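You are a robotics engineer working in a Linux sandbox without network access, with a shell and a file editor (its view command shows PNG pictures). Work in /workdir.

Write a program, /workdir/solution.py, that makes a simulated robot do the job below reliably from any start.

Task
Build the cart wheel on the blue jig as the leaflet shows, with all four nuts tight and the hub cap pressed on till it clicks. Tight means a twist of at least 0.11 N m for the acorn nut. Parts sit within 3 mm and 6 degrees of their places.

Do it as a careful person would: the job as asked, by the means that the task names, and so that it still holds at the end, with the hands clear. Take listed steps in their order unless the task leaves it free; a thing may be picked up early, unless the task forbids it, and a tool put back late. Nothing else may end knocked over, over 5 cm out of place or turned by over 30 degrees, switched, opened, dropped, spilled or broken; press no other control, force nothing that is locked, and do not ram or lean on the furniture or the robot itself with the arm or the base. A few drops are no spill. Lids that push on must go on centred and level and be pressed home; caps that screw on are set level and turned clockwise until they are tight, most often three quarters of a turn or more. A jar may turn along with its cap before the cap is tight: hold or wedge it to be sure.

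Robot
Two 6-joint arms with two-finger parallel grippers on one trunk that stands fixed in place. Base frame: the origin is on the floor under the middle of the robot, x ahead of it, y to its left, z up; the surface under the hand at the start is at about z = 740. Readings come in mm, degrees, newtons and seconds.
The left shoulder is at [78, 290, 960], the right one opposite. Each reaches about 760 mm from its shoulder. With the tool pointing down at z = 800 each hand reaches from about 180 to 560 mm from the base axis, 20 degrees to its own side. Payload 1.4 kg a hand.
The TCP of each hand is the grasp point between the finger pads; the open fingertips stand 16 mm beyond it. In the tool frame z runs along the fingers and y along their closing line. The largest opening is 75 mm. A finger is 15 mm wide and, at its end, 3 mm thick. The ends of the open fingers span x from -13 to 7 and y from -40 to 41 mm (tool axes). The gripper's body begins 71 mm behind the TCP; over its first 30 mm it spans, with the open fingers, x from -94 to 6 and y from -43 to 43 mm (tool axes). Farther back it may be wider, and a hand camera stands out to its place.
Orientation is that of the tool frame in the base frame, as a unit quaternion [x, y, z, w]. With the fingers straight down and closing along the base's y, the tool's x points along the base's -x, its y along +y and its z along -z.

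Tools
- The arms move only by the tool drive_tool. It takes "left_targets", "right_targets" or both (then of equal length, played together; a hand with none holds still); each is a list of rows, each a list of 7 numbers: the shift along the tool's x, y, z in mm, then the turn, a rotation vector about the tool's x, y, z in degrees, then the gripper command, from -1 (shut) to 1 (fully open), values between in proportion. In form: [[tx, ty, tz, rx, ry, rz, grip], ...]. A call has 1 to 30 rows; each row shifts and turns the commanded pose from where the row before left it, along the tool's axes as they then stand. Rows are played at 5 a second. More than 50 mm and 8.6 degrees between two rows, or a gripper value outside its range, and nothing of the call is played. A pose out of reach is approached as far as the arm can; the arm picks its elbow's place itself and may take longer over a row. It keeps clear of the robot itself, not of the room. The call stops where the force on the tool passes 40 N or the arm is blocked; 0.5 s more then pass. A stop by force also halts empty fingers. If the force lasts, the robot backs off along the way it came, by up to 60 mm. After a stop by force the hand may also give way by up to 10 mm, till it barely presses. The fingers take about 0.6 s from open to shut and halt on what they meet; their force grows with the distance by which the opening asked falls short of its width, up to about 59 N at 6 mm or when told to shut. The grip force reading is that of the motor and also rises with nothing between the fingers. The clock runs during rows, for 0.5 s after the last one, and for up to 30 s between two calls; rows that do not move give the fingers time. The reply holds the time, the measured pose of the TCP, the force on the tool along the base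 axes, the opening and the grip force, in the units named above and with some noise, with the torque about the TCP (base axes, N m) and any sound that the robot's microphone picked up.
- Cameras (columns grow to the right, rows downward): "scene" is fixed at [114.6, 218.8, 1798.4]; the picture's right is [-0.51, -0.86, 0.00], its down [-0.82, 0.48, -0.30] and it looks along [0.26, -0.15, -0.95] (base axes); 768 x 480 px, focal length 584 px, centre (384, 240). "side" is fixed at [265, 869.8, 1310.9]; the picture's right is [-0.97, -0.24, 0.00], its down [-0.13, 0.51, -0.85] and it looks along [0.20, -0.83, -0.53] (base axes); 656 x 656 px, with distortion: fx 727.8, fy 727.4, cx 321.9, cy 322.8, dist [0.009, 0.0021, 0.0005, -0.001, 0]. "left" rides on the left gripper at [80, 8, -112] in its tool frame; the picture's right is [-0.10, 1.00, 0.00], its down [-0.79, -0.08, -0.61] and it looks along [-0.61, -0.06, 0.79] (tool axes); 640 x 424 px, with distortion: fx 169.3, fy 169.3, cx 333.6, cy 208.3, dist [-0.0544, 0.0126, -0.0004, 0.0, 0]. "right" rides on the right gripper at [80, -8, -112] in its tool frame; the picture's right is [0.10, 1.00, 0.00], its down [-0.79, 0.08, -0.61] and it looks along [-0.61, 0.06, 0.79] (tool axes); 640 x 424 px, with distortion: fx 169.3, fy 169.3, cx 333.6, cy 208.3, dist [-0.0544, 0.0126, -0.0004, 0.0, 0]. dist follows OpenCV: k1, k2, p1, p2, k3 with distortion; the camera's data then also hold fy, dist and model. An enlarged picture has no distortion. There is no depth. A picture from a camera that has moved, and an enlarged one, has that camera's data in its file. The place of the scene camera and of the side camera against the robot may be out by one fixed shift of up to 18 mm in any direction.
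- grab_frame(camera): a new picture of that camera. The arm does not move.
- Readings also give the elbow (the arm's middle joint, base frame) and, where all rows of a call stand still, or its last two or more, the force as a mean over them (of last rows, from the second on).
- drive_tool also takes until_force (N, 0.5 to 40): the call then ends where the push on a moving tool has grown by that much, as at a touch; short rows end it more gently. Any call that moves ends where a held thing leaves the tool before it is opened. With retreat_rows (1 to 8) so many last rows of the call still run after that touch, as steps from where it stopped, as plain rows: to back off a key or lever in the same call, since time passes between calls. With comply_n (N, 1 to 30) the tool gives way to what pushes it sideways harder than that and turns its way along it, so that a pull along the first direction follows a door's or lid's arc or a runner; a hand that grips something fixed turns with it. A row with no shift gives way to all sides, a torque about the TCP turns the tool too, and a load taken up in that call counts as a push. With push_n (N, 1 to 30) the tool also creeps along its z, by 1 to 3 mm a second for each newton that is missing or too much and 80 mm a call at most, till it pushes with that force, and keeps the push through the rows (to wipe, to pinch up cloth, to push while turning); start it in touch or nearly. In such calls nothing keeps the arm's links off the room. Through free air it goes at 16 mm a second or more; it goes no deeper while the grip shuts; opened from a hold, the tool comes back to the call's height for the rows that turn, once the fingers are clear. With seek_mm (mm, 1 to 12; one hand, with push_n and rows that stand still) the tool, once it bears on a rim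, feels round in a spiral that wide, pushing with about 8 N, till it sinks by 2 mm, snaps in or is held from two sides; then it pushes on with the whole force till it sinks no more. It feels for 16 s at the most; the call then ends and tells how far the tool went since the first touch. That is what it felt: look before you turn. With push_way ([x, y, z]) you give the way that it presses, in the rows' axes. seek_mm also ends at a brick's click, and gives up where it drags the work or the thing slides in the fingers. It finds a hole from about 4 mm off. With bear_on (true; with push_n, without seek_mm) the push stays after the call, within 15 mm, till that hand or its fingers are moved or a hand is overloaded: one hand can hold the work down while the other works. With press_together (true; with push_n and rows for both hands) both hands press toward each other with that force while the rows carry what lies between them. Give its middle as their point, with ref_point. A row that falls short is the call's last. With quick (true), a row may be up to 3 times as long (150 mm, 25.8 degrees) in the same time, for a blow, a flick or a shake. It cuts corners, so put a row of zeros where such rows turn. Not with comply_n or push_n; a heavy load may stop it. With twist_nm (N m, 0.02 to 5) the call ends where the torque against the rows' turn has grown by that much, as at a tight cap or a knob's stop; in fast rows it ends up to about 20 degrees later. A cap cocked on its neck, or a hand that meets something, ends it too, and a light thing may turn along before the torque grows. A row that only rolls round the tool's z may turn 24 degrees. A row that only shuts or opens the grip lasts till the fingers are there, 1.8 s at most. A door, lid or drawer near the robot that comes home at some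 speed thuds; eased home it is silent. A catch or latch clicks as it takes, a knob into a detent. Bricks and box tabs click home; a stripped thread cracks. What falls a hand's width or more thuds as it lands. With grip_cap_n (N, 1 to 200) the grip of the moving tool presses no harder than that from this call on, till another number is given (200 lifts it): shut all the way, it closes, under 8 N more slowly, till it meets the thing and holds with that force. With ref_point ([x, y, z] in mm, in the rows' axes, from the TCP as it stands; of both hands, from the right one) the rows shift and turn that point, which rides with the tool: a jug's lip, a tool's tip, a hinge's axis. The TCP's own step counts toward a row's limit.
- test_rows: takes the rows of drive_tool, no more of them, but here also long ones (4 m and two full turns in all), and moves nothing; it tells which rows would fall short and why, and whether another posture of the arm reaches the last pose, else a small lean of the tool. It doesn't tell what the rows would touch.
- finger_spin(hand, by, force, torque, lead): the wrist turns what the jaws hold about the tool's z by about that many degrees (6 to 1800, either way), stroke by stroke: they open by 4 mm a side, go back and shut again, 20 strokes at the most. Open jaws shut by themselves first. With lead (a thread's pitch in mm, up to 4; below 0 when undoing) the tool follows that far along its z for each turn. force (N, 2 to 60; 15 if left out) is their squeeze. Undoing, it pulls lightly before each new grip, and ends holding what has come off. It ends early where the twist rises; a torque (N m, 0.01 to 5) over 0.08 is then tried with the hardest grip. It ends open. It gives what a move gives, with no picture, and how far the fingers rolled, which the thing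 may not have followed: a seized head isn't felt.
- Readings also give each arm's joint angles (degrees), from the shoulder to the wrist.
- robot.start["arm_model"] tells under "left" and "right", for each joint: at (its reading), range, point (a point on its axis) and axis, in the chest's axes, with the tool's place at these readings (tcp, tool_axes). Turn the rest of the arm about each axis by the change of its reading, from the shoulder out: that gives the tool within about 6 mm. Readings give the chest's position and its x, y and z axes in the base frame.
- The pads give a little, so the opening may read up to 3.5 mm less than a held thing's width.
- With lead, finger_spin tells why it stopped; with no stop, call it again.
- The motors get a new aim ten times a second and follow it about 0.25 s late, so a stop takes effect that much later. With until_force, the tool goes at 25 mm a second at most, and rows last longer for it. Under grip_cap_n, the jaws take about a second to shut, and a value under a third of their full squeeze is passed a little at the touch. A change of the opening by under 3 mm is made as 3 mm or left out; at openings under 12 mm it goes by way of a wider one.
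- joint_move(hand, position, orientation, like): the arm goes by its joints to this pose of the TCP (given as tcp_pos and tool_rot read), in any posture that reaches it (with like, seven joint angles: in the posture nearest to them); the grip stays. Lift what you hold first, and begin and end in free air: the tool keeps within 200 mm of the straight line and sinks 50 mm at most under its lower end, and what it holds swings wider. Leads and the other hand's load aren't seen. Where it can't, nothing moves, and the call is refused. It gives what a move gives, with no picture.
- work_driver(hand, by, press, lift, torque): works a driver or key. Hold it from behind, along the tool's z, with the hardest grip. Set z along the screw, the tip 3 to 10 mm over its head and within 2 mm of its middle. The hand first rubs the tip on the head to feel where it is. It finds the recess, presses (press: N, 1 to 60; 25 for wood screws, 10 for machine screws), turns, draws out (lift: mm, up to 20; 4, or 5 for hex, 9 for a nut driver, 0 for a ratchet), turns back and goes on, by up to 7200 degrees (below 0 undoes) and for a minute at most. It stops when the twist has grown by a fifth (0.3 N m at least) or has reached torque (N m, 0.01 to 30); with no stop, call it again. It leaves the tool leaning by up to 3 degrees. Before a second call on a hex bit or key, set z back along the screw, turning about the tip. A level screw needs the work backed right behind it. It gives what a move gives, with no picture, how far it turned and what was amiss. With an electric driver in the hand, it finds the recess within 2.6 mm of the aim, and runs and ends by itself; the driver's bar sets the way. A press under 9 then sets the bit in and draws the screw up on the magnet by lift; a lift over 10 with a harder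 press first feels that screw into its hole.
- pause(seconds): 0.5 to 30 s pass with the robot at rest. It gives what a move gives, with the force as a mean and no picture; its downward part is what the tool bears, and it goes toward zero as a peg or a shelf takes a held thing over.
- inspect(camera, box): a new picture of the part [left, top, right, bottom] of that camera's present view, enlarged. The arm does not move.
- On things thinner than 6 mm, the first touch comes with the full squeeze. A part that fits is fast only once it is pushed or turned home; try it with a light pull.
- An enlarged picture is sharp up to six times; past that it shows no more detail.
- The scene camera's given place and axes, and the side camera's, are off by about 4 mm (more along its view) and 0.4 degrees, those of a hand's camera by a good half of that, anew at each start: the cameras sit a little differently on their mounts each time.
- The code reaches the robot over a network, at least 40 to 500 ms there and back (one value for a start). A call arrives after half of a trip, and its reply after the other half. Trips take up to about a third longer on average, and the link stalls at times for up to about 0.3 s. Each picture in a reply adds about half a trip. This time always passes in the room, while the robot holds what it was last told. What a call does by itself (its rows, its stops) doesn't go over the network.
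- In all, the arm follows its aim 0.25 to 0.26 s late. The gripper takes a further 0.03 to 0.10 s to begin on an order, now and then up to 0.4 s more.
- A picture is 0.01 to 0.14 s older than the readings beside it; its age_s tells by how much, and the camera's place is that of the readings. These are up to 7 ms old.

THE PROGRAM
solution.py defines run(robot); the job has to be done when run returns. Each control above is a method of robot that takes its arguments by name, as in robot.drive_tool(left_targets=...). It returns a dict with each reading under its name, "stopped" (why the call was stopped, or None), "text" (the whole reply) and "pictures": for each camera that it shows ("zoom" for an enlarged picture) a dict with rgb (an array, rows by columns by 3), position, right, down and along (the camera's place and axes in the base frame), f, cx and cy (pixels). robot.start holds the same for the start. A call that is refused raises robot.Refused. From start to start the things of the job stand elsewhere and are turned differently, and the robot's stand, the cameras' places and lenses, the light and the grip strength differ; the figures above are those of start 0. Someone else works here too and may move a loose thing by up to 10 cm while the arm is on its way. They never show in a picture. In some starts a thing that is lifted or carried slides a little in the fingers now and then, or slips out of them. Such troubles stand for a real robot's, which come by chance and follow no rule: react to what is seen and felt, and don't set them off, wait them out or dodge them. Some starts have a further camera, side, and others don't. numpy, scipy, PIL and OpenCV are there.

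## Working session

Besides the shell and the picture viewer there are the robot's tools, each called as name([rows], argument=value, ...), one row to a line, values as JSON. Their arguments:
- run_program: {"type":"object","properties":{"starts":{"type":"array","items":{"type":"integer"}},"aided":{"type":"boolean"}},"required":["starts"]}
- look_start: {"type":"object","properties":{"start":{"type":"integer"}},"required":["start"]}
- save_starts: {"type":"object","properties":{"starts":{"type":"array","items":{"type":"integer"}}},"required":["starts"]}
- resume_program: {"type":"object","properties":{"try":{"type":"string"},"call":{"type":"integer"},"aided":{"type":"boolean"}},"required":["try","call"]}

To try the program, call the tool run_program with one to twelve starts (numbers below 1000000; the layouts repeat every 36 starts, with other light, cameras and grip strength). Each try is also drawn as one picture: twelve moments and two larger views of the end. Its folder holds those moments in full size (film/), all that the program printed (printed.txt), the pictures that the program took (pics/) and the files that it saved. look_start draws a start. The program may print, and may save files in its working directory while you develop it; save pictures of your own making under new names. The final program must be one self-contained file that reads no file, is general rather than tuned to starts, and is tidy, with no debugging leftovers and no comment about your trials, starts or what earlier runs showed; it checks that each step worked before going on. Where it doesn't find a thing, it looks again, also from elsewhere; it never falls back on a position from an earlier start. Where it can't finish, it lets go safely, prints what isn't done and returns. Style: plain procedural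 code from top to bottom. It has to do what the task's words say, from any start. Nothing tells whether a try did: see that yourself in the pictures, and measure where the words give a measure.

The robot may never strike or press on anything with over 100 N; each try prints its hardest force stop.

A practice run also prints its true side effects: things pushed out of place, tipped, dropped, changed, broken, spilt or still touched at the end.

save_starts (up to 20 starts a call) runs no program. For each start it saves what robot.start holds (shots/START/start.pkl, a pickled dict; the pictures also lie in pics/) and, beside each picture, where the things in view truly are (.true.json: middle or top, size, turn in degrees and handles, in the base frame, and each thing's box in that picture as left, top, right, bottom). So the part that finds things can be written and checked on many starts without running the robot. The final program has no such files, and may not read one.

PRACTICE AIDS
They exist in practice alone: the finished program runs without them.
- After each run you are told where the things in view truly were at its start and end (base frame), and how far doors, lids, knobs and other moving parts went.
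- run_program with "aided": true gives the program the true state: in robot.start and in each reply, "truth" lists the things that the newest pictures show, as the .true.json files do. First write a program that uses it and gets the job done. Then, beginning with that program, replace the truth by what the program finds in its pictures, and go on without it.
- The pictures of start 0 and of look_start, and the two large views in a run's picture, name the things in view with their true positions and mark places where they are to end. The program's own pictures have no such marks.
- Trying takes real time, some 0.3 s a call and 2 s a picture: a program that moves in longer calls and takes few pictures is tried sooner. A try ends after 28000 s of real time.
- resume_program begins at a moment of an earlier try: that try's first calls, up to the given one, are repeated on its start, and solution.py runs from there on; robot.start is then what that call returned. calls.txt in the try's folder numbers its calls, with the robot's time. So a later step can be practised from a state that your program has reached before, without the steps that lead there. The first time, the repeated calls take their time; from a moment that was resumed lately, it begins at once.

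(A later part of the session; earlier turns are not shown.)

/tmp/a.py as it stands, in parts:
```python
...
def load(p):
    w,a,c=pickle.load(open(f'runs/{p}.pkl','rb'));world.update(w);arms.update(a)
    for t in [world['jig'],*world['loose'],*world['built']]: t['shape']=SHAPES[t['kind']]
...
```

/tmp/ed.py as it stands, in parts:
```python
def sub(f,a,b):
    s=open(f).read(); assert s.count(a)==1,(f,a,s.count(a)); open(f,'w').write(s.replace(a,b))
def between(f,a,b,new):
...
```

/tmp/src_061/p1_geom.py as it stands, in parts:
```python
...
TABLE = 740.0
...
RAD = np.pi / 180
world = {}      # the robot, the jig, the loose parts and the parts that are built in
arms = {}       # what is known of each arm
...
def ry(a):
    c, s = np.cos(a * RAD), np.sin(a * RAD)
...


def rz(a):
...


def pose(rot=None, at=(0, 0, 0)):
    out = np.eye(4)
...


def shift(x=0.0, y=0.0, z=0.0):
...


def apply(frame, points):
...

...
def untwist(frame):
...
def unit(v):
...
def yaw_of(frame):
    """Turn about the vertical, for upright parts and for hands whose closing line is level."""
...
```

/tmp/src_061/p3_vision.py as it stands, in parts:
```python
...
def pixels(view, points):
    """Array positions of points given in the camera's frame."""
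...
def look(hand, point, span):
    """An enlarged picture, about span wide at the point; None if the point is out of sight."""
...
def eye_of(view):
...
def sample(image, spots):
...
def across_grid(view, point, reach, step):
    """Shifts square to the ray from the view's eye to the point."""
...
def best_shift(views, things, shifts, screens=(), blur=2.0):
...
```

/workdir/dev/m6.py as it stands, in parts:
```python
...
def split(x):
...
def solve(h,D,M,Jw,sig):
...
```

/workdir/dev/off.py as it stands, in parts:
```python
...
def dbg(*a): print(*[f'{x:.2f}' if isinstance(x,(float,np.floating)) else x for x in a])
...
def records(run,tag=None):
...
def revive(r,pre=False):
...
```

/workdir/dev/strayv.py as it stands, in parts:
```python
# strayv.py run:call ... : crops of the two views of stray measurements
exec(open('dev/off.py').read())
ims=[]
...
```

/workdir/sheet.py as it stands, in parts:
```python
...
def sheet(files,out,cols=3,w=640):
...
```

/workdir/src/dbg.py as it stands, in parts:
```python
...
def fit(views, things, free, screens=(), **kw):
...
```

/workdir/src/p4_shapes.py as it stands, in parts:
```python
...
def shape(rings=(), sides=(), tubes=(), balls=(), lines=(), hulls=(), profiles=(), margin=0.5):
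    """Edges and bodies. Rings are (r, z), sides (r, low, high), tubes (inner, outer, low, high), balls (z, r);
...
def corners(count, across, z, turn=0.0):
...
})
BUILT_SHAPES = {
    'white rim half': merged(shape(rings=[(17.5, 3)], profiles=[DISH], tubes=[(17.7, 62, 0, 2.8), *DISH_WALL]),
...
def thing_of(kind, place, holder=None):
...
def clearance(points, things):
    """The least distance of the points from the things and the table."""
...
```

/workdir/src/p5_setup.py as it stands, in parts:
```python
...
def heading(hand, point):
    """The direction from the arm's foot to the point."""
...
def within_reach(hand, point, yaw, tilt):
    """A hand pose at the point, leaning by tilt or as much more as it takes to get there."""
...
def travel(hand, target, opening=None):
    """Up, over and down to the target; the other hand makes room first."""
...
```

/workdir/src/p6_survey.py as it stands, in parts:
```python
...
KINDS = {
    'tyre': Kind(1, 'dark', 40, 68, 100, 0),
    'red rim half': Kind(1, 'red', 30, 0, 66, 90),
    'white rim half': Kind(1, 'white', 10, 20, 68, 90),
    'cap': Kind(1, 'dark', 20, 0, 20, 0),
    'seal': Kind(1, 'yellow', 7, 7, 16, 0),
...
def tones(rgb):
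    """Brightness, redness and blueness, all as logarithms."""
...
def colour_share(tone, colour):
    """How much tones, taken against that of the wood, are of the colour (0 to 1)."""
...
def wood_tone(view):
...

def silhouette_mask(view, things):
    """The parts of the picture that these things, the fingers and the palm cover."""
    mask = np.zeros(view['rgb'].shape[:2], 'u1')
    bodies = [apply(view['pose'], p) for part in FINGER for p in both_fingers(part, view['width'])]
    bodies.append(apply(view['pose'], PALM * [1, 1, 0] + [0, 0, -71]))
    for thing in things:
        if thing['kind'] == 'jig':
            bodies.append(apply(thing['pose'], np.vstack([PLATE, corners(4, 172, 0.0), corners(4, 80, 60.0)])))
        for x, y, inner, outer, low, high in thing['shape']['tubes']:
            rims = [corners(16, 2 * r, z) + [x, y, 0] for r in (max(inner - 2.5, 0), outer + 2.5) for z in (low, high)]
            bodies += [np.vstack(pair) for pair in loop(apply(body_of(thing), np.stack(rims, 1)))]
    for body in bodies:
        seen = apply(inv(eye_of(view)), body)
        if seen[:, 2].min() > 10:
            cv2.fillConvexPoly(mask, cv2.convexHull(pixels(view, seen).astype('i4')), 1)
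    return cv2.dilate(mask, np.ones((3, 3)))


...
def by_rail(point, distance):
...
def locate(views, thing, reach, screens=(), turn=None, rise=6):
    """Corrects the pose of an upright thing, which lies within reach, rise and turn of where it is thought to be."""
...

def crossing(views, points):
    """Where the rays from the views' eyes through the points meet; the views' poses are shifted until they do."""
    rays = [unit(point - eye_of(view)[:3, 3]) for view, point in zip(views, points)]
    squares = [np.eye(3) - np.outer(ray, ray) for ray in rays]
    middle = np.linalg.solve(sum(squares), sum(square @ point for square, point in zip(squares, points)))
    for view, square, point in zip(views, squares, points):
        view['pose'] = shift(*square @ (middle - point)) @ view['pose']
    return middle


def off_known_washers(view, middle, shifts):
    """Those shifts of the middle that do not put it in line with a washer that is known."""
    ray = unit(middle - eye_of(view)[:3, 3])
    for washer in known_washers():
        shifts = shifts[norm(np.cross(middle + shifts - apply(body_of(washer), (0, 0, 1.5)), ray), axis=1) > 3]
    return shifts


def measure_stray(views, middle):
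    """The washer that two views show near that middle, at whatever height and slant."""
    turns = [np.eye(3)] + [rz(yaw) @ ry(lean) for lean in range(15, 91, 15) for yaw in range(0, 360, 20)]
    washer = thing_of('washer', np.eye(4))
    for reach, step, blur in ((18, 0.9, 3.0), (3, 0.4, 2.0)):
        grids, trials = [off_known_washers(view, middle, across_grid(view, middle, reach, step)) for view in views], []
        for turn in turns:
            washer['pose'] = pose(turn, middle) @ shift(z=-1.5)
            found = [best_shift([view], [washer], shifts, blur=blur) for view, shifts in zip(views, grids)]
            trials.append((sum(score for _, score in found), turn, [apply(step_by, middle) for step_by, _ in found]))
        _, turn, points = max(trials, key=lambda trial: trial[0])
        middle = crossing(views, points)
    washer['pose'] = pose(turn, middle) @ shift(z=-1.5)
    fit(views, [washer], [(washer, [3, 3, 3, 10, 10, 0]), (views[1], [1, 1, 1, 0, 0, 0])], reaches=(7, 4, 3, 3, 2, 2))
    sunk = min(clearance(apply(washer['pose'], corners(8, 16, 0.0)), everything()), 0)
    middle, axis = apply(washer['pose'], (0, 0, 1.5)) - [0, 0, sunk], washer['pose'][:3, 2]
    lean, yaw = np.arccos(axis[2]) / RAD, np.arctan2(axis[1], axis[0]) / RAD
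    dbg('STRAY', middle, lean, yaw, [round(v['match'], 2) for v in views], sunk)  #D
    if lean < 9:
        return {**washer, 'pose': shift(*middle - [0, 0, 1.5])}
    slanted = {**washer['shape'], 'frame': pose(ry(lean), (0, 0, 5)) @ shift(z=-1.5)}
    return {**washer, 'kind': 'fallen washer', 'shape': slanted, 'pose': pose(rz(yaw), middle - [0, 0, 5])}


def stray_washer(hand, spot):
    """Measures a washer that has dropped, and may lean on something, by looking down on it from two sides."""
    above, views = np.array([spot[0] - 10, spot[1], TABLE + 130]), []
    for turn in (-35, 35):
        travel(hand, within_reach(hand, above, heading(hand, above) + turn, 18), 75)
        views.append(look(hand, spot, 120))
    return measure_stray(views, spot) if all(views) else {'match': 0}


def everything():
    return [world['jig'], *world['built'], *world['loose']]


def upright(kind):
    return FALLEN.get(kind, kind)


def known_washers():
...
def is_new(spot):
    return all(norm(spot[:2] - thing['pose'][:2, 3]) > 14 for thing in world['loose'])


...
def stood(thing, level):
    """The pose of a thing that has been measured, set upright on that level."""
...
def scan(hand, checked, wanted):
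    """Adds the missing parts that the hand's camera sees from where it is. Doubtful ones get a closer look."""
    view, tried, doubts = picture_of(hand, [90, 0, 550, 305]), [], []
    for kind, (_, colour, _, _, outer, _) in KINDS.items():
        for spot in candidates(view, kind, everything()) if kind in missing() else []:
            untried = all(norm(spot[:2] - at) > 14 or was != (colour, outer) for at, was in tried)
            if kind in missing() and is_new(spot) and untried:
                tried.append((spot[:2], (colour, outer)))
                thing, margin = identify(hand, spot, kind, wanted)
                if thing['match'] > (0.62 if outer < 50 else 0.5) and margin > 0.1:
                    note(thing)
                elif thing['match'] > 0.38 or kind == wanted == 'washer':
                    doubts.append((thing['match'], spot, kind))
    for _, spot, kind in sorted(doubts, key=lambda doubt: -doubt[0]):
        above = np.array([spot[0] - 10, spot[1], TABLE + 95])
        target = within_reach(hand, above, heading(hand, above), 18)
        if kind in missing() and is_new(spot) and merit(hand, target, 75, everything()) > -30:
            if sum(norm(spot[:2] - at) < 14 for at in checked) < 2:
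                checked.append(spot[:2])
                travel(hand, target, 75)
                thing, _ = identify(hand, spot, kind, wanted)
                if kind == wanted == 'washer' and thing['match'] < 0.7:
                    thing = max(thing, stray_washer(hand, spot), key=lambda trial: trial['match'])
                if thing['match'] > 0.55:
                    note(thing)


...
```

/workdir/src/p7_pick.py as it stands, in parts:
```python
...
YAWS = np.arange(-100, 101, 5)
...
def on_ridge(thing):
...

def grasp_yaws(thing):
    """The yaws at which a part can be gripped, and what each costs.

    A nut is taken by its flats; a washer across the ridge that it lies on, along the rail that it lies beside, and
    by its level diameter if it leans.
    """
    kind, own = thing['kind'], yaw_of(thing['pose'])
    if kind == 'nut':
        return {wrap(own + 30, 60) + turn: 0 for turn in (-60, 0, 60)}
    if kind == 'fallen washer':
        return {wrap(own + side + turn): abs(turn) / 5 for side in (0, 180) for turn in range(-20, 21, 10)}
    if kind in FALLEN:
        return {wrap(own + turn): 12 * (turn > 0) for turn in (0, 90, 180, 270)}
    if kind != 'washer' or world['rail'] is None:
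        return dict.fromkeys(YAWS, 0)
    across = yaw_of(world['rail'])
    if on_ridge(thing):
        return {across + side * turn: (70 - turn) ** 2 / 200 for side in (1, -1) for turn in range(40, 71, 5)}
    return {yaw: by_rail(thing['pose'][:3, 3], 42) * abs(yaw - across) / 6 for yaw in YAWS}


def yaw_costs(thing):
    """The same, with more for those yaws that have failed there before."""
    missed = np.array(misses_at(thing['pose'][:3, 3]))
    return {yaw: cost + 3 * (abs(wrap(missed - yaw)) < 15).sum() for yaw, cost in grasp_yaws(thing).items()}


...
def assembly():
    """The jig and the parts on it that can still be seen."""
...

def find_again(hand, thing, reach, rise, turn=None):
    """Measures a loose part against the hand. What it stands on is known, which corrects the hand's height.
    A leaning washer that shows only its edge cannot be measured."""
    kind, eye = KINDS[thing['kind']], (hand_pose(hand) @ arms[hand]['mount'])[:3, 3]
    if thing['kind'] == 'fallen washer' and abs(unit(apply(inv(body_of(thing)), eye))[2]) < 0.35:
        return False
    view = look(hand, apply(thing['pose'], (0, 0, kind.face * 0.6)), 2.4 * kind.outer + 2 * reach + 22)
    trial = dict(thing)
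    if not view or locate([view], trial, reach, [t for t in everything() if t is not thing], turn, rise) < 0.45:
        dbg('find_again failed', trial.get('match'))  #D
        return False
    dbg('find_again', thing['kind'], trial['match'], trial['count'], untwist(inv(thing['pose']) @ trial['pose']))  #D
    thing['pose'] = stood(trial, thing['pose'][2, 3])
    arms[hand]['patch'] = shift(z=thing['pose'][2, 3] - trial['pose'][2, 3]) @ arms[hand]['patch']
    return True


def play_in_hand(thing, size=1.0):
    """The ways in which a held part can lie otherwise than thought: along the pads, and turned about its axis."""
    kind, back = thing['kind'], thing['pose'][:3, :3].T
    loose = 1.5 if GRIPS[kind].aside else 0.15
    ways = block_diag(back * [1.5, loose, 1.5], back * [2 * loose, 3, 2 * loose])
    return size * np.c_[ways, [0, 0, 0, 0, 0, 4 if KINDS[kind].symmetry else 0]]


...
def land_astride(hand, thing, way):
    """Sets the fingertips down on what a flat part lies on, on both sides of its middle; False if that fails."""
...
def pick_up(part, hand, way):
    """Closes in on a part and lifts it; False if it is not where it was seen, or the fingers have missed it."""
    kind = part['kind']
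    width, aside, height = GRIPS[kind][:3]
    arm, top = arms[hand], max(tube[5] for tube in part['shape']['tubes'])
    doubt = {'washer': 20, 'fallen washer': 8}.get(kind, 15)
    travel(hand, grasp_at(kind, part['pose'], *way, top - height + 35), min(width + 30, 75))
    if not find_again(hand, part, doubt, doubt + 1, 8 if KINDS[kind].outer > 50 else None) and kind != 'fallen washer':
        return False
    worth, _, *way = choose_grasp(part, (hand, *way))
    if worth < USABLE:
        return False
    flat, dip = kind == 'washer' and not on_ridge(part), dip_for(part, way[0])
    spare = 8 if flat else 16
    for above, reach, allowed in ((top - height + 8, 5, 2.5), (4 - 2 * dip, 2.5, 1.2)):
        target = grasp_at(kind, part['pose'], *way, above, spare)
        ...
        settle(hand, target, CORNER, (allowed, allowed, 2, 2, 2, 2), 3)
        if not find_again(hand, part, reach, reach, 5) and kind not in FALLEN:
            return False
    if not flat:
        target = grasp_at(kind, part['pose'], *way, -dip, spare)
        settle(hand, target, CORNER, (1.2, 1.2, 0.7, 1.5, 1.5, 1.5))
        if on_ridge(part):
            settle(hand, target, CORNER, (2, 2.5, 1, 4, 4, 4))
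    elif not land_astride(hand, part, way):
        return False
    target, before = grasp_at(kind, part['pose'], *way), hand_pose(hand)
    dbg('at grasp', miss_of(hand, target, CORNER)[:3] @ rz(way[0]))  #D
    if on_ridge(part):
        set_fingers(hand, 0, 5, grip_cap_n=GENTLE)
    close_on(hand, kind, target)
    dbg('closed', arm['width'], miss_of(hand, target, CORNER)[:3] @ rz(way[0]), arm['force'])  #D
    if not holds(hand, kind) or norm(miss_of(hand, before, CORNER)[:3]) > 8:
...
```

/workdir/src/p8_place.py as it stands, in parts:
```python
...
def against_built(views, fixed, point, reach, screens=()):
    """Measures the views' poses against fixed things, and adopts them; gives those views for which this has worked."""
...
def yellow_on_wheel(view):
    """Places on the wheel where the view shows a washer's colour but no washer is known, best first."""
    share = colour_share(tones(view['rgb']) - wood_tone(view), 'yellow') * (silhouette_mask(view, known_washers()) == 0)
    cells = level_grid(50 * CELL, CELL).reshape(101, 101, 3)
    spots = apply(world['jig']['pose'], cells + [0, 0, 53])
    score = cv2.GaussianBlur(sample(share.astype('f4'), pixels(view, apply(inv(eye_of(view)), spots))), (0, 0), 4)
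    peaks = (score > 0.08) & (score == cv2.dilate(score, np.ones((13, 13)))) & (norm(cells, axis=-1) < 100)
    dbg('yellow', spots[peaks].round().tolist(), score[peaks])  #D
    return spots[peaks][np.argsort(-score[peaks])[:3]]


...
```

```bash
cd /workdir && f(){ W=150 ./lg $1 | awk -F'[[|]' -v a=$2 -v b=$3 '$2>=a && $2<=b' | grep -v 'sight\| line\| enter\| lead\|identify\|yellow\|STRAY.*\[0\.[0-4][0-9]*, 0\.[0-4]' | sed 's/\(\.[0-9][0-9]\)[0-9]*/\1/g'; echo; }; f 065_start69 174 290 | grep -v 'grasp washer' | head -42; f 065_start69 1089 1114; f 065_start69 1207 1215; f 065_start69 1326 1362 | grep -v 'grasp washer'; W=150 ./lg 065_start132 | awk -F'[[|]' '$2>=876 && $2<=1160' | grep "identify \[[56].*\] \[\|yellow\|grasp" | grep -v "identify \[[0-9.]* -" | head -20
```

```text
[174|266s] find_again failed 0.21
[174|266s] grasp fallen washer ((-8.58), 'left', (-40.43), 54, 0)
[176|268s] find_again failed 0.33
[180|272s] find_again failed 0.19
[186|278s] at grasp [-1.68 -1.68 -3.27]
[187|282s] closed 0.00 [0.19 2.42 -1.43] [-1.9 -0.6 -0.2]
[194|297s] find_again washer 0.86 67 [-3.19 0.32 14.54 -0.08 -0.33 -0.]
[196|299s] find_again washer 0.93 78 [-1.4 0.74 0.71 0.07 -0.02 -0.]
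[201|304s] find_again washer 0.93 76 [-0.05 1.03 0.13 0.09 0.03 0.]
[204|307s] find_again washer 0.96 75 [-0.21 0.03 -0.02 0.1 0.11 -0.]
[204|307s] landed [-0.43 0.34 0.36]
[204|307s] at grasp [-0.43 0.34 0.36]
[205|310s] closed 17.90 [-0.83 0.6 0.29] [-7.5 2.4 1.9]
[207|312s] in hand 18.20 0.91 66 [0.16 -0.08 -0.27 -0.2 -0.65 -0.] [0.4 0.2 -3.]
[209|317s] ASIDE [519.57 456.05 740. 0. 0. 18.75] 54 -2.26 [-15.93 41.57 106.7 -5.94 88.9 5.57]
[212|325s] touch 4 2.03
[213|326s] touch 5 0.25
[219|334s] washers [array([702., 270., 757.]), array([660., 151., 757.]), array([484., 507., 740.]), array([691., 260., 740.])]
[219|334s] CHECKPOINT 0 real 449 cpu 52
[219|334s] STEP 0 ('bolt', (28.28, -28.28))
[219|334s] grasp bolt ((-2.48), 'left', (-35), 30, 0)
[221|342s] find_again bolt 0.96 85 [-2.88 -3.87 -0.63 -0. 0.3 2.84]
[221|342s] grasp bolt ((-2.44), 'left', (-35), 30, 0)
[223|347s] find_again bolt 0.94 99 [0.7 -1.5 1.73 -0.16 0.13 0.47]
[225|348s] find_again bolt 0.89 103 [0.26 -0.64 -0.13 -0.15 0.11 0.02]
[227|351s] at grasp [-0.21 -0.33 -0.58]
[228|353s] closed 6.20 [-0.58 0.96 -0.78] [-0.5 -0.1 -0.3]
[230|355s] in hand 6.20 0.92 63 [-0.04 0.17 -0.27 -0.14 -0.06 -0.2] [0.2 0.4 -3.4]
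[251|380s] RESTS bolt [-0.23 0.2 0.01 0.35 0.46 -0.71] 0.80
[251|380s] CHECKPOINT 1 real 513 cpu 58
[251|380s] STEP 1 ('bolt', (28.28, 28.28))
[251|380s] grasp bolt ((-3.56), 'left', (-50), 48, 0)
[254|389s] find_again bolt 0.96 90 [2.36 -9.92 0.19 -0.34 0.08 -26.26]
[254|389s] grasp bolt ((-5.01), 'left', (-50), 54, 0)
[256|393s] find_again bolt 0.84 105 [0.49 -1.29 1.47 -0.5 -0.13 -0.3]
[260|397s] find_again bolt 0.83 116 [0.2 0.19 0.66 -0.42 -0.11 0.21]
[265|403s] at grasp [-0.51 -1.21 0.09]
[266|404s] closed 5.90 [-0.7 -0.49 -0.08] [-1.4 1. -0.6]
[268|406s] in hand 5.90 0.95 82 [0.81 -0.35 -1.07 -0.28 -0.53 -3.49] [0.1 0. -2.6]

[1094|1718s] grasp washer ((-16.37), 'left', (-20), 48, 0)
[1096|1724s] find_again washer 0.91 73 [-10.23 3.98 13.2 0.18 0.05 -0.]
[1096|1724s] grasp washer ((-11.61), 'left', (-5), 48, 0)
[1099|1728s] find_again washer 0.91 62 [0.88 -0.17 1.62 0.26 0.2 0.]
[1104|1733s] find_again washer 0.89 64 [0.57 0.09 -0.92 0.27 0.15 -0.]
[1109|1738s] find_again washer 0.84 64 [0.29 -0.1 -1.21 0.15 0.29 -0.]
[1109|1738s] landed [1.23 0.07 -0.52]
[1109|1738s] at grasp [1.23 0.07 -0.52]
[1110|1740s] closed 16.80 [0.86 -0.03 -0.54] [-1.6 0.7 2.9]
[1112|1742s] in hand 16.80 0.92 50 [-0.66 0.01 0.56 0.01 -0.01 0.] [-0.1 0.3 -3.8]
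[1113|1744s] DROP lift [684.83 263.95 750.51]
[1114|1746s] SLIP [684.99 264.31 750.53]

[1212|1950s] grasp washer ((-9.38), 'left', (26.55), 48, 0)
[1214|1956s] find_again failed 0.31

[1331|2205s] grasp fallen washer ((-2.95), 'left', (-19.89), 48, 0)
[1333|2210s] find_again fallen washer 0.45 68 [3.13 -1.2 -0.08 -0.03 0.02 0.]
[1333|2210s] grasp fallen washer ((-2.99), 'left', (-19.89), 48, 0)
[1336|2213s] find_again failed 0.44
[1341|2218s] find_again failed 0.35
[1347|2225s] at grasp [0.04 -0.05 -2.97]
[1348|2228s] closed 16.80 [0.68 1.41 -2.68] [2.1 0.4 0.3]
[1350|2230s] in hand 16.80 0.76 62 [3.31 -0.07 0.4 0.01 -4.2 0.] [-0.1 0.5 -2.5]
[1352|2235s] ASIDE [518.52 502.83 740. 0. 0. 23.86] 243 -2.25 [-21.08 44.24 101.7 -3.74 89.01 5.74]
[1355|2243s] touch 6.89 0.29

[882|1277s] identify [576.09 139.44 742.] [('seal', 0.2, 64), ('spacer', 0.38, 71), ('washer', 0.69, 36)]
[889|1286s] identify [576.05 193.01 742.] [('seal', 0.19, 66), ('spacer', 0.28, 51), ('washer', 0.34, 31)]
[962|1427s] grasp washer ((-32.88193533422117), 'left', (-85), 48, 0)
[964|1433s] grasp washer ((-33.06042836549273), 'left', (-85), 48, 0)
[974|1444s] at grasp [1.03 -0.15 -0.04]
[980|1456s] identify [578.86 139.19 742.] [('seal', 0.2, 57), ('spacer', 0.39, 74), ('washer', 0.75, 36)]
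[987|1468s] identify [599.74 211.62 742.] [('seal', 0.26, 72), ('spacer', 0.22, 56), ('washer', 0.15, 30)]
[1053|1594s] grasp washer ((-36.10780274820024), 'left', (-85), 48, 0)
[1055|1600s] grasp washer ((-35.9404676394175), 'left', (-85), 48, 0)
[1062|1607s] at grasp [0.16 -0.04 -0.04]
[1076|1635s] identify [516.72 505.99 742.] [('seal', 0.17, 86), ('spacer', 0.38, 70), ('washer', 0.78, 36)]
[1155|1779s] grasp washer ((-6.128364032189186), 'left', (25), 42, 0)
[1157|1784s] grasp washer ((-6.129474477768282), 'left', (25), 42, 0)
```

```bash
cd /workdir && cat > dev/brass.py <<'E'
exec(open('dev/off.py').read())
def brass0(view):
    _, red, blue = np.moveaxis(tones(cv2.GaussianBlur(view['rgb'], (0, 0), 1.0)), -1, 0)
    y = -blue - 1.5 * red
    return y - np.median(y)
ims=[]
for a in sys.argv[1:]:
    run,c=a.split(':')
    R=[r for r in records(run,'fit') if r['call']>=int(c)] if c.isdigit() else records(run,c)
    V,T=revive(R[0])
    for v in V[:1]:
        y=brass0(v); print(a,np.percentile(y,[1,25,75,90,95,99,99.9]))
        for im in (v['rgb'][::-1,::-1,::-1].copy(), cv2.cvtColor((np.clip(y/0.6,0,1)*255).astype('u1')[::-1,::-1].copy(),cv2.COLOR_GRAY2BGR)):
            cv2.putText(im,a[9:],(3,30),0,1,(0,255,255),2); ims.append(im)
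sheet(ims,'v/a.png',6,280)
E
python dev/brass.py 065_start131:820 065_start132:609 065_start132:674 065_start132:680 065_start69:1125 065_start69:1052 065_start132:1402 063_start70:662 062_start70:watch 062_start70:wide 065_start134:558 065_start34:560 064_start1028:711 065_start133:803 065_start134:818
```

```text
065_start131:820 [-0.08 -0.02  0.02  0.04  0.05  0.07  0.46]
065_start132:609 [-1.01 -0.01  0.01  0.02  0.03  0.06  0.47]
065_start132:674 [-0.12 -0.06  0.04  0.06  0.07  0.08  0.1 ]
065_start132:680 [-0.12 -0.02  0.02  0.04  0.04  0.06  0.09]
065_start69:1125 [-0.11 -0.02  0.02  0.04  0.05  0.39  0.51]
065_start69:1052 [-0.14 -0.04  0.03  0.05  0.06  0.07  0.08]
065_start132:1402 [-0.15 -0.03  0.07  0.38  0.43  0.46  0.5 ]
063_start70:662 [-0.95 -0.02  0.02  0.03  0.06  0.48  0.52]
062_start70:watch [-0.32 -0.03  0.02  0.05  0.29  0.42  0.49]
062_start70:wide [-0.15 -0.02  0.02  0.03  0.04  0.06  0.46]
065_start134:558 [-0.08 -0.02  0.02  0.03  0.05  0.48  0.52]
065_start34:560 [-0.07 -0.02  0.02  0.03  0.04  0.45  0.53]
064_start1028:711 [-0.08 -0.02  0.01  0.03  0.03  0.1   0.45]
065_start133:803 [-1.06 -0.02  0.01  0.03  0.04  0.5   0.52]
065_start134:818 [-0.09 -0.02  0.02  0.04  0.06  0.46  0.5 ]
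```

View /workdir/v/a.png

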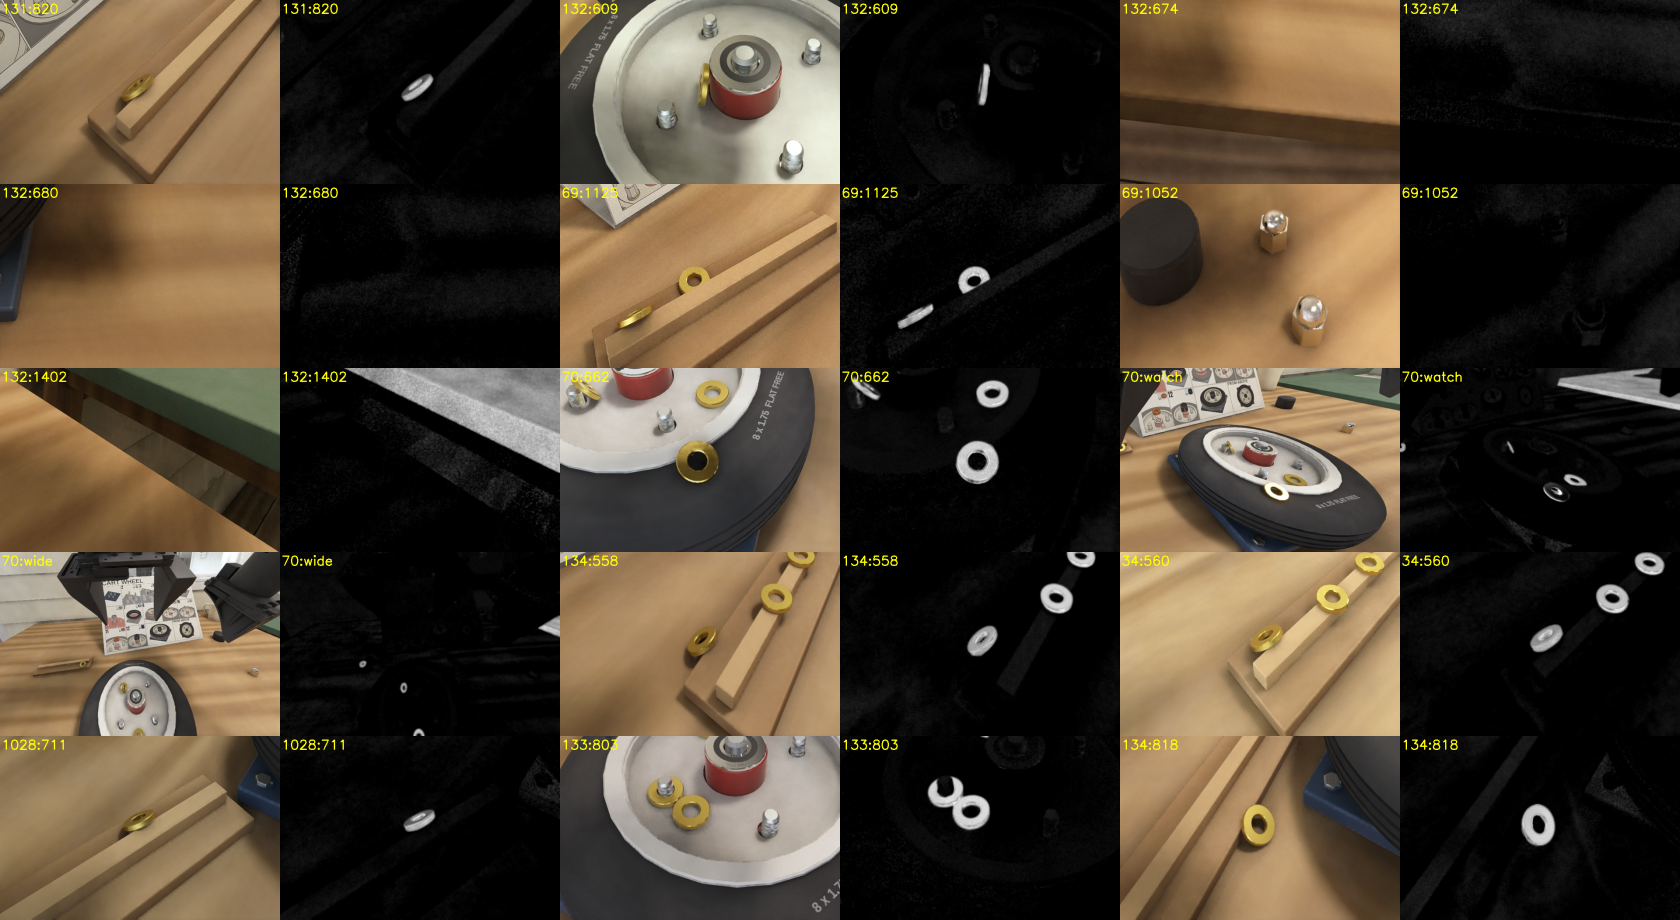

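```bash
cd /workdir && cat > /tmp/p.py <<'E'
import sys; sys.path.insert(0,'/tmp')
from ed import *
f='src/p6_survey.py'
sub(f,'''def silhouette_mask(''','''def in_brass(view):
    """The view with nothing left in it but the washers' yellow; wood in light or shade, white and black all fade."""
    _, red, blue = np.moveaxis(tones(cv2.GaussianBlur(view['rgb'], (0, 0), 1.0)), -1, 0)
    yellow = -blue - 1.5 * red
    share = np.clip((yellow - np.median(yellow) - 0.1) / 0.3, 0, 1)
    return {**view, 'brass': share, 'rgb': np.dstack([100 + 80 * share] * 3), 'slopes': {}}


def brass_near(view, spot, radius):
    """The area of the washers' yellow, in square mm, that such a view shows round the spot."""
    seen = apply(inv(eye_of(view)), spot)
    scale, disc = view['f'] / seen[2], np.zeros_like(view['brass'])
    cv2.circle(disc, pixels(view, seen).astype(int).tolist(), int(radius * scale), 1, -1)
    return (disc * view['brass']).sum() / scale ** 2


def silhouette_mask(''')
between(f,"def measure_stray(","def everything(",'''def measure_stray(views, middle):
    """The washer that two or more views show near that middle, at whatever height and slant.

    One that leans gets its pose under its middle and a little downhill, where the fingers clear what it leans on.
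    """
    turns = [np.eye(3)] + [rz(yaw) @ ry(lean) for lean in range(15, 91, 15) for yaw in range(0, 360, 20)]
    washer = {**thing_of('washer', np.eye(4)), 'stray': True}
    for reach, step, blur in ((18, 0.9, 3.0), (3, 0.4, 2.0)):
        grids, trials = [off_known_washers(view, middle, across_grid(view, middle, reach, step)) for view in views], []
        for turn in turns:
            washer['pose'] = pose(turn, middle) @ shift(z=-1.5)
            found = [best_shift([view], [washer], shifts, blur=blur) for view, shifts in zip(views, grids)]
            trials.append((sum(score for _, score in found), turn, [apply(step_by, middle) for step_by, _ in found]))
        _, turn, points = max(trials, key=lambda trial: trial[0])
        middle, gaps = crossing(views, points)
    washer['pose'] = pose(turn, middle) @ shift(z=-1.5)
    views = [{**view, 'pose': shift(*gap) @ view['pose']} for view, gap in zip(views, gaps)]
    free = [(washer, [3, 3, 3, 10, 10, 0]), *((view, [1, 1, 1, 0, 0, 0]) for view in views)]
    fit(views, [washer], free, reaches=(7, 4, 3, 3, 2, 2))
    sunk = min(clearance(apply(washer['pose'], corners(8, 16, 0.0)), everything()), 0)
    middle, axis = apply(washer['pose'], (0, 0, 1.5)) - [0, 0, sunk], washer['pose'][:3, 2]
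    lean, turn = np.arccos(min(axis[2], 1)) / RAD, rz(np.arctan2(axis[1], axis[0]) / RAD)
    dbg('STRAY', middle, lean, yaw_of(turn), [round(v['match'], 2) for v in views], sunk, norm(gaps, axis=1))  #D
    if lean < 9:
        return {**washer, 'pose': shift(*middle - [0, 0, 1.5])}
    up = np.array([-1, 0, 1]) * min(lean / 12, 4) + [0, 0, 4]
    slanted = {**washer['shape'], 'frame': pose(ry(lean), up) @ shift(z=-1.5)}
    return {**washer, 'kind': 'fallen washer', 'shape': slanted, 'pose': pose(turn, middle - turn @ up)}


def on_wheel(spot):
    return norm(spot[:2] - world['jig']['pose'][:2, 3]) < 100 and spot[2] > TABLE + 30


def stray_washer(hand, spot):
    """Measures a washer that has dropped, and may lean on something, by looking down on it from three sides."""
    above, views = np.array([spot[0] - 10, spot[1], TABLE + 130]), []
    for turn in (-45, 0, 45):
        travel(hand, within_reach(hand, above, heading(hand, above) + turn, 18), 75)
        view = look(hand, spot, 140)
        if view and on_wheel(spot):
            against_built([view], assembly(), spot, 6)
        views += [in_brass(view)] if view else []
    areas = [brass_near(view, spot, 22) for view in views]
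    views = [view for view, area in zip(views, areas) if area > max(0.6 * np.median(areas), 20)]
    dbg('areas', np.round(areas))  #D
    return measure_stray(views, spot) if len(views) > 1 else {'match': 0}


''')
between(f,"def crossing(","def off_known_washers(",'''def crossing(views, points):
    """Where the rays from the views' eyes through the points come closest, and by what each misses that place."""
    rays = [unit(point - eye_of(view)[:3, 3]) for view, point in zip(views, points)]
    squares = [np.eye(3) - np.outer(ray, ray) for ray in rays]
    middle = np.linalg.solve(sum(squares), sum(square @ point for square, point in zip(squares, points)))
    return middle, [square @ (middle - point) for square, point in zip(squares, points)]


''')
sub(f,'''    return all(norm(spot[:2] - thing['pose'][:2, 3]) > 14 for thing in world['loose'])''','''    return all(norm(spot[:2] - thing['pose'][:2, 3]) > (24 if upright(thing['kind']) == 'washer' else 14)
               for thing in world['loose'])''')
sub(f,"or kind == wanted == 'washer':\n                    doubts","or kind == wanted == 'washer' and brass_near(in_brass(view), spot, 14) > 15:\n                    doubts")
f='src/p7_pick.py'
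sub(f,'''def grasp_yaws(thing):''','''def cramped(washer, yaw):
    """What it costs if the fingertips would land on or close to something that lies beside a flat washer."""
    spot = washer['pose'][:3, 3]
    tips = apply(pose(rz(yaw), spot), [(0, y, 5) for y in (-17, -13, -10, 10, 13, 17)])
    things = [{**other, 'shape': WASHER_POST} if other['kind'] == 'washer' else other
              for other in everything() if other is not washer]
    askew = abs(yaw - yaw_of(world['rail'])) if world['rail'] is not None and by_rail(spot, 42) else 0
    return 4 * max(3.5 - clearance(tips, things), 0) + askew / 6


def grasp_yaws(thing):''')
between(f,"    if kind != 'washer' or world['rail'] is None:","def yaw_costs(",'''    if on_ridge(thing):
        across = yaw_of(world['rail'])
        return {across + side * turn: (70 - turn) ** 2 / 200 for side in (1, -1) for turn in range(40, 71, 5)}
    return {yaw: cramped(thing, yaw) if kind == 'washer' else 0 for yaw in YAWS}


''')
sub(f,'''    A nut is taken by its flats; a washer across the ridge that it lies on, along the rail that it lies beside, and
    by its level diameter if it leans.
''','''    A nut is taken by its flats, a washer across the ridge that it lies on, or by its level diameter if it leans.
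''')
between(f,"def find_again(","def play_in_hand(",'''def find_again(hand, thing, reach, rise, turn=None):
    """Measures a loose part against the hand. What it stands on is known, which corrects the hand's height.

    A stray washer has been measured from above and may be hidden from so low. On the wheel the hand is measured
    against what is built instead, elsewhere against as much of the washer as shows.
    """
    kind, stray, trial = KINDS[thing['kind']], 'stray' in thing, dict(thing)
    spot = apply(thing['pose'], (0, 0, kind.face * 0.6))
    if stray and on_wheel(spot):
        against_built([view for view in [look(hand, spot, 150)] if view], assembly(), spot, 4, [thing])
        return True
    view = look(hand, spot, 2.4 * kind.outer + 2 * reach + 22)
    screens = [other for other in everything() if other is not thing]
    match = view and locate([in_brass(view) if stray else view], trial, reach, screens, turn, rise)
    if not view or match < (0.25 if stray else 0.45):
        dbg('find_again failed', match)  #D
        return stray
    dbg('find_again', thing['kind'], trial['match'], trial['count'], untwist(inv(thing['pose']) @ trial['pose']))  #D
    thing['pose'] = stood(trial, thing['pose'][2, 3])
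    arms[hand]['patch'] = shift(z=thing['pose'][2, 3] - trial['pose'][2, 3]) @ arms[hand]['patch']
    return True


''')
sub(f,"doubt = {'washer': 20, 'fallen washer': 8}.get(kind, 15)","doubt = 7 if 'stray' in part else 20 if kind == 'washer' else 15")
sub(f," else None) and kind != 'fallen washer':"," else None):")
sub(f,"    elif not land_astride(hand, part, way):","    elif not land_astride(hand, part, way) and 'stray' not in part:")
f='src/p4_shapes.py'
sub(f,"BUILT_SHAPES = {","WASHER_POST = shape(tubes=[(0, 9.5, -9, 15)])     # keeps the fingertips off a washer as if it were tall\nBUILT_SHAPES = {")
f='src/p8_place.py'
sub(f,"colour_share(tones(view['rgb']) - wood_tone(view), 'yellow') * (silhouette_mask(view, known_washers()) == 0)","in_brass(view)['brass'] * (silhouette_mask(view, known_washers()) == 0)")
sub(f,"sample(share.astype('f4'), pixels(view, apply(inv(eye_of(view)), spots)))","sample(share, pixels(view, apply(inv(eye_of(view)), spots)))")
sub(f,"(score > 0.08)","(score > 0.05)")
E
python /tmp/p.py; cat > dev/strayoff.py <<'E'
# reruns measure_stray on saved view pairs
exec(open('dev/off.py').read())
import re
for run in sys.argv[1:]:
    w,a,_=pickle.load(open(f'runs/{run}/state_10.pkl','rb')); world.update(w); world['loose']=[]
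    old=[l for l in open(f'runs/{run}/log.txt') if 'STRAY' in l]; last=None
    for l in old:
        c=int(l[1:l.index('|')]);V,T=revive([r for r in records(run,'fit') if r['call']==c][-1])
        spot=crossing(V,[apply(eye_of(v),(0,0,200)) for v in V])[0]
        if last is not None and norm(spot-last)<6: continue
        last=spot
        V=[in_brass(v) for v in V]; ar=[int(brass_near(v,spot,22)) for v in V]
        if min(ar)<20: continue
        print(run,re.sub(' +',' ',l.strip()),ar); print('      ',end=''); measure_stray(V,spot)
E
time python dev/strayoff.py 065_start131 065_start132 065_start69 065_start134 065_start34 2>&1 | cut -c1-150
```

```text
real	0m9.646s
user	0m7.723s
sys	0m0.693s
```

```bash
cd /workdir; ls; wc -l src/*.py; cat final.sh st lg; ls runs 2>/dev/null | tail -20
```

```text
__pycache__
build.sh
dev
ex
final.sh
lg
pics
runs
sheet.py
shots
solution.py
src
st
start0
v
    53 src/dbg.py
    94 src/p1_geom.py
   302 src/p2_arm.py
   263 src/p3_vision.py
   160 src/p4_shapes.py
   170 src/p5_setup.py
   346 src/p6_survey.py
   409 src/p7_pick.py
   636 src/p8_place.py
  2433 total
#!/bin/bash
cd /workdir; cat src/p[0-9]*.py | grep -v '  #D$' > solution.py; python -m py_compile solution.py && grep -n "dbg\|DEV" solution.py; wc -l solution.py
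#!/bin/bash
# [DROPS="washer nut"] [SEED=n] st UPTO [run/state] : builds the stepwise program; prints the call to resume from
cd /workdir; (echo "UPTO=$1; FROM='$2'; DROPS=[k for k in '$DROPS'.split(',') if k]; SEED=${SEED:-0}"; cat dev/steps.py) > /tmp/e.py; ./build.sh /tmp/e.py
[ -n "$2" ] && python -c "import pickle;print('call',pickle.load(open('runs/$2.pkl','rb'))[2])"; true
#!/bin/bash
# lg [run] : log of the newest (or given) run, squeezed
r=${1:-$(ls -t /workdir/runs | head -1)}; cat /workdir/runs/$r/log.txt | sed 's/  */ /g; s/\[ /[/g; s/ \]/]/g; s/np.float64//g; s/np.int64//g' | cut -c1-${W:-260}; tail -n 6 /workdir/runs/$r/printed.txt
061_start1032
061_start1035
061_start1038
061_start1040
061_start1041
061_start1042
061_start1043
061_start33
061_start34
061_start69
061_start70
062_start70
063_start70
064_start1028
065_start131
065_start132
065_start133
065_start134
065_start34
065_start69
```

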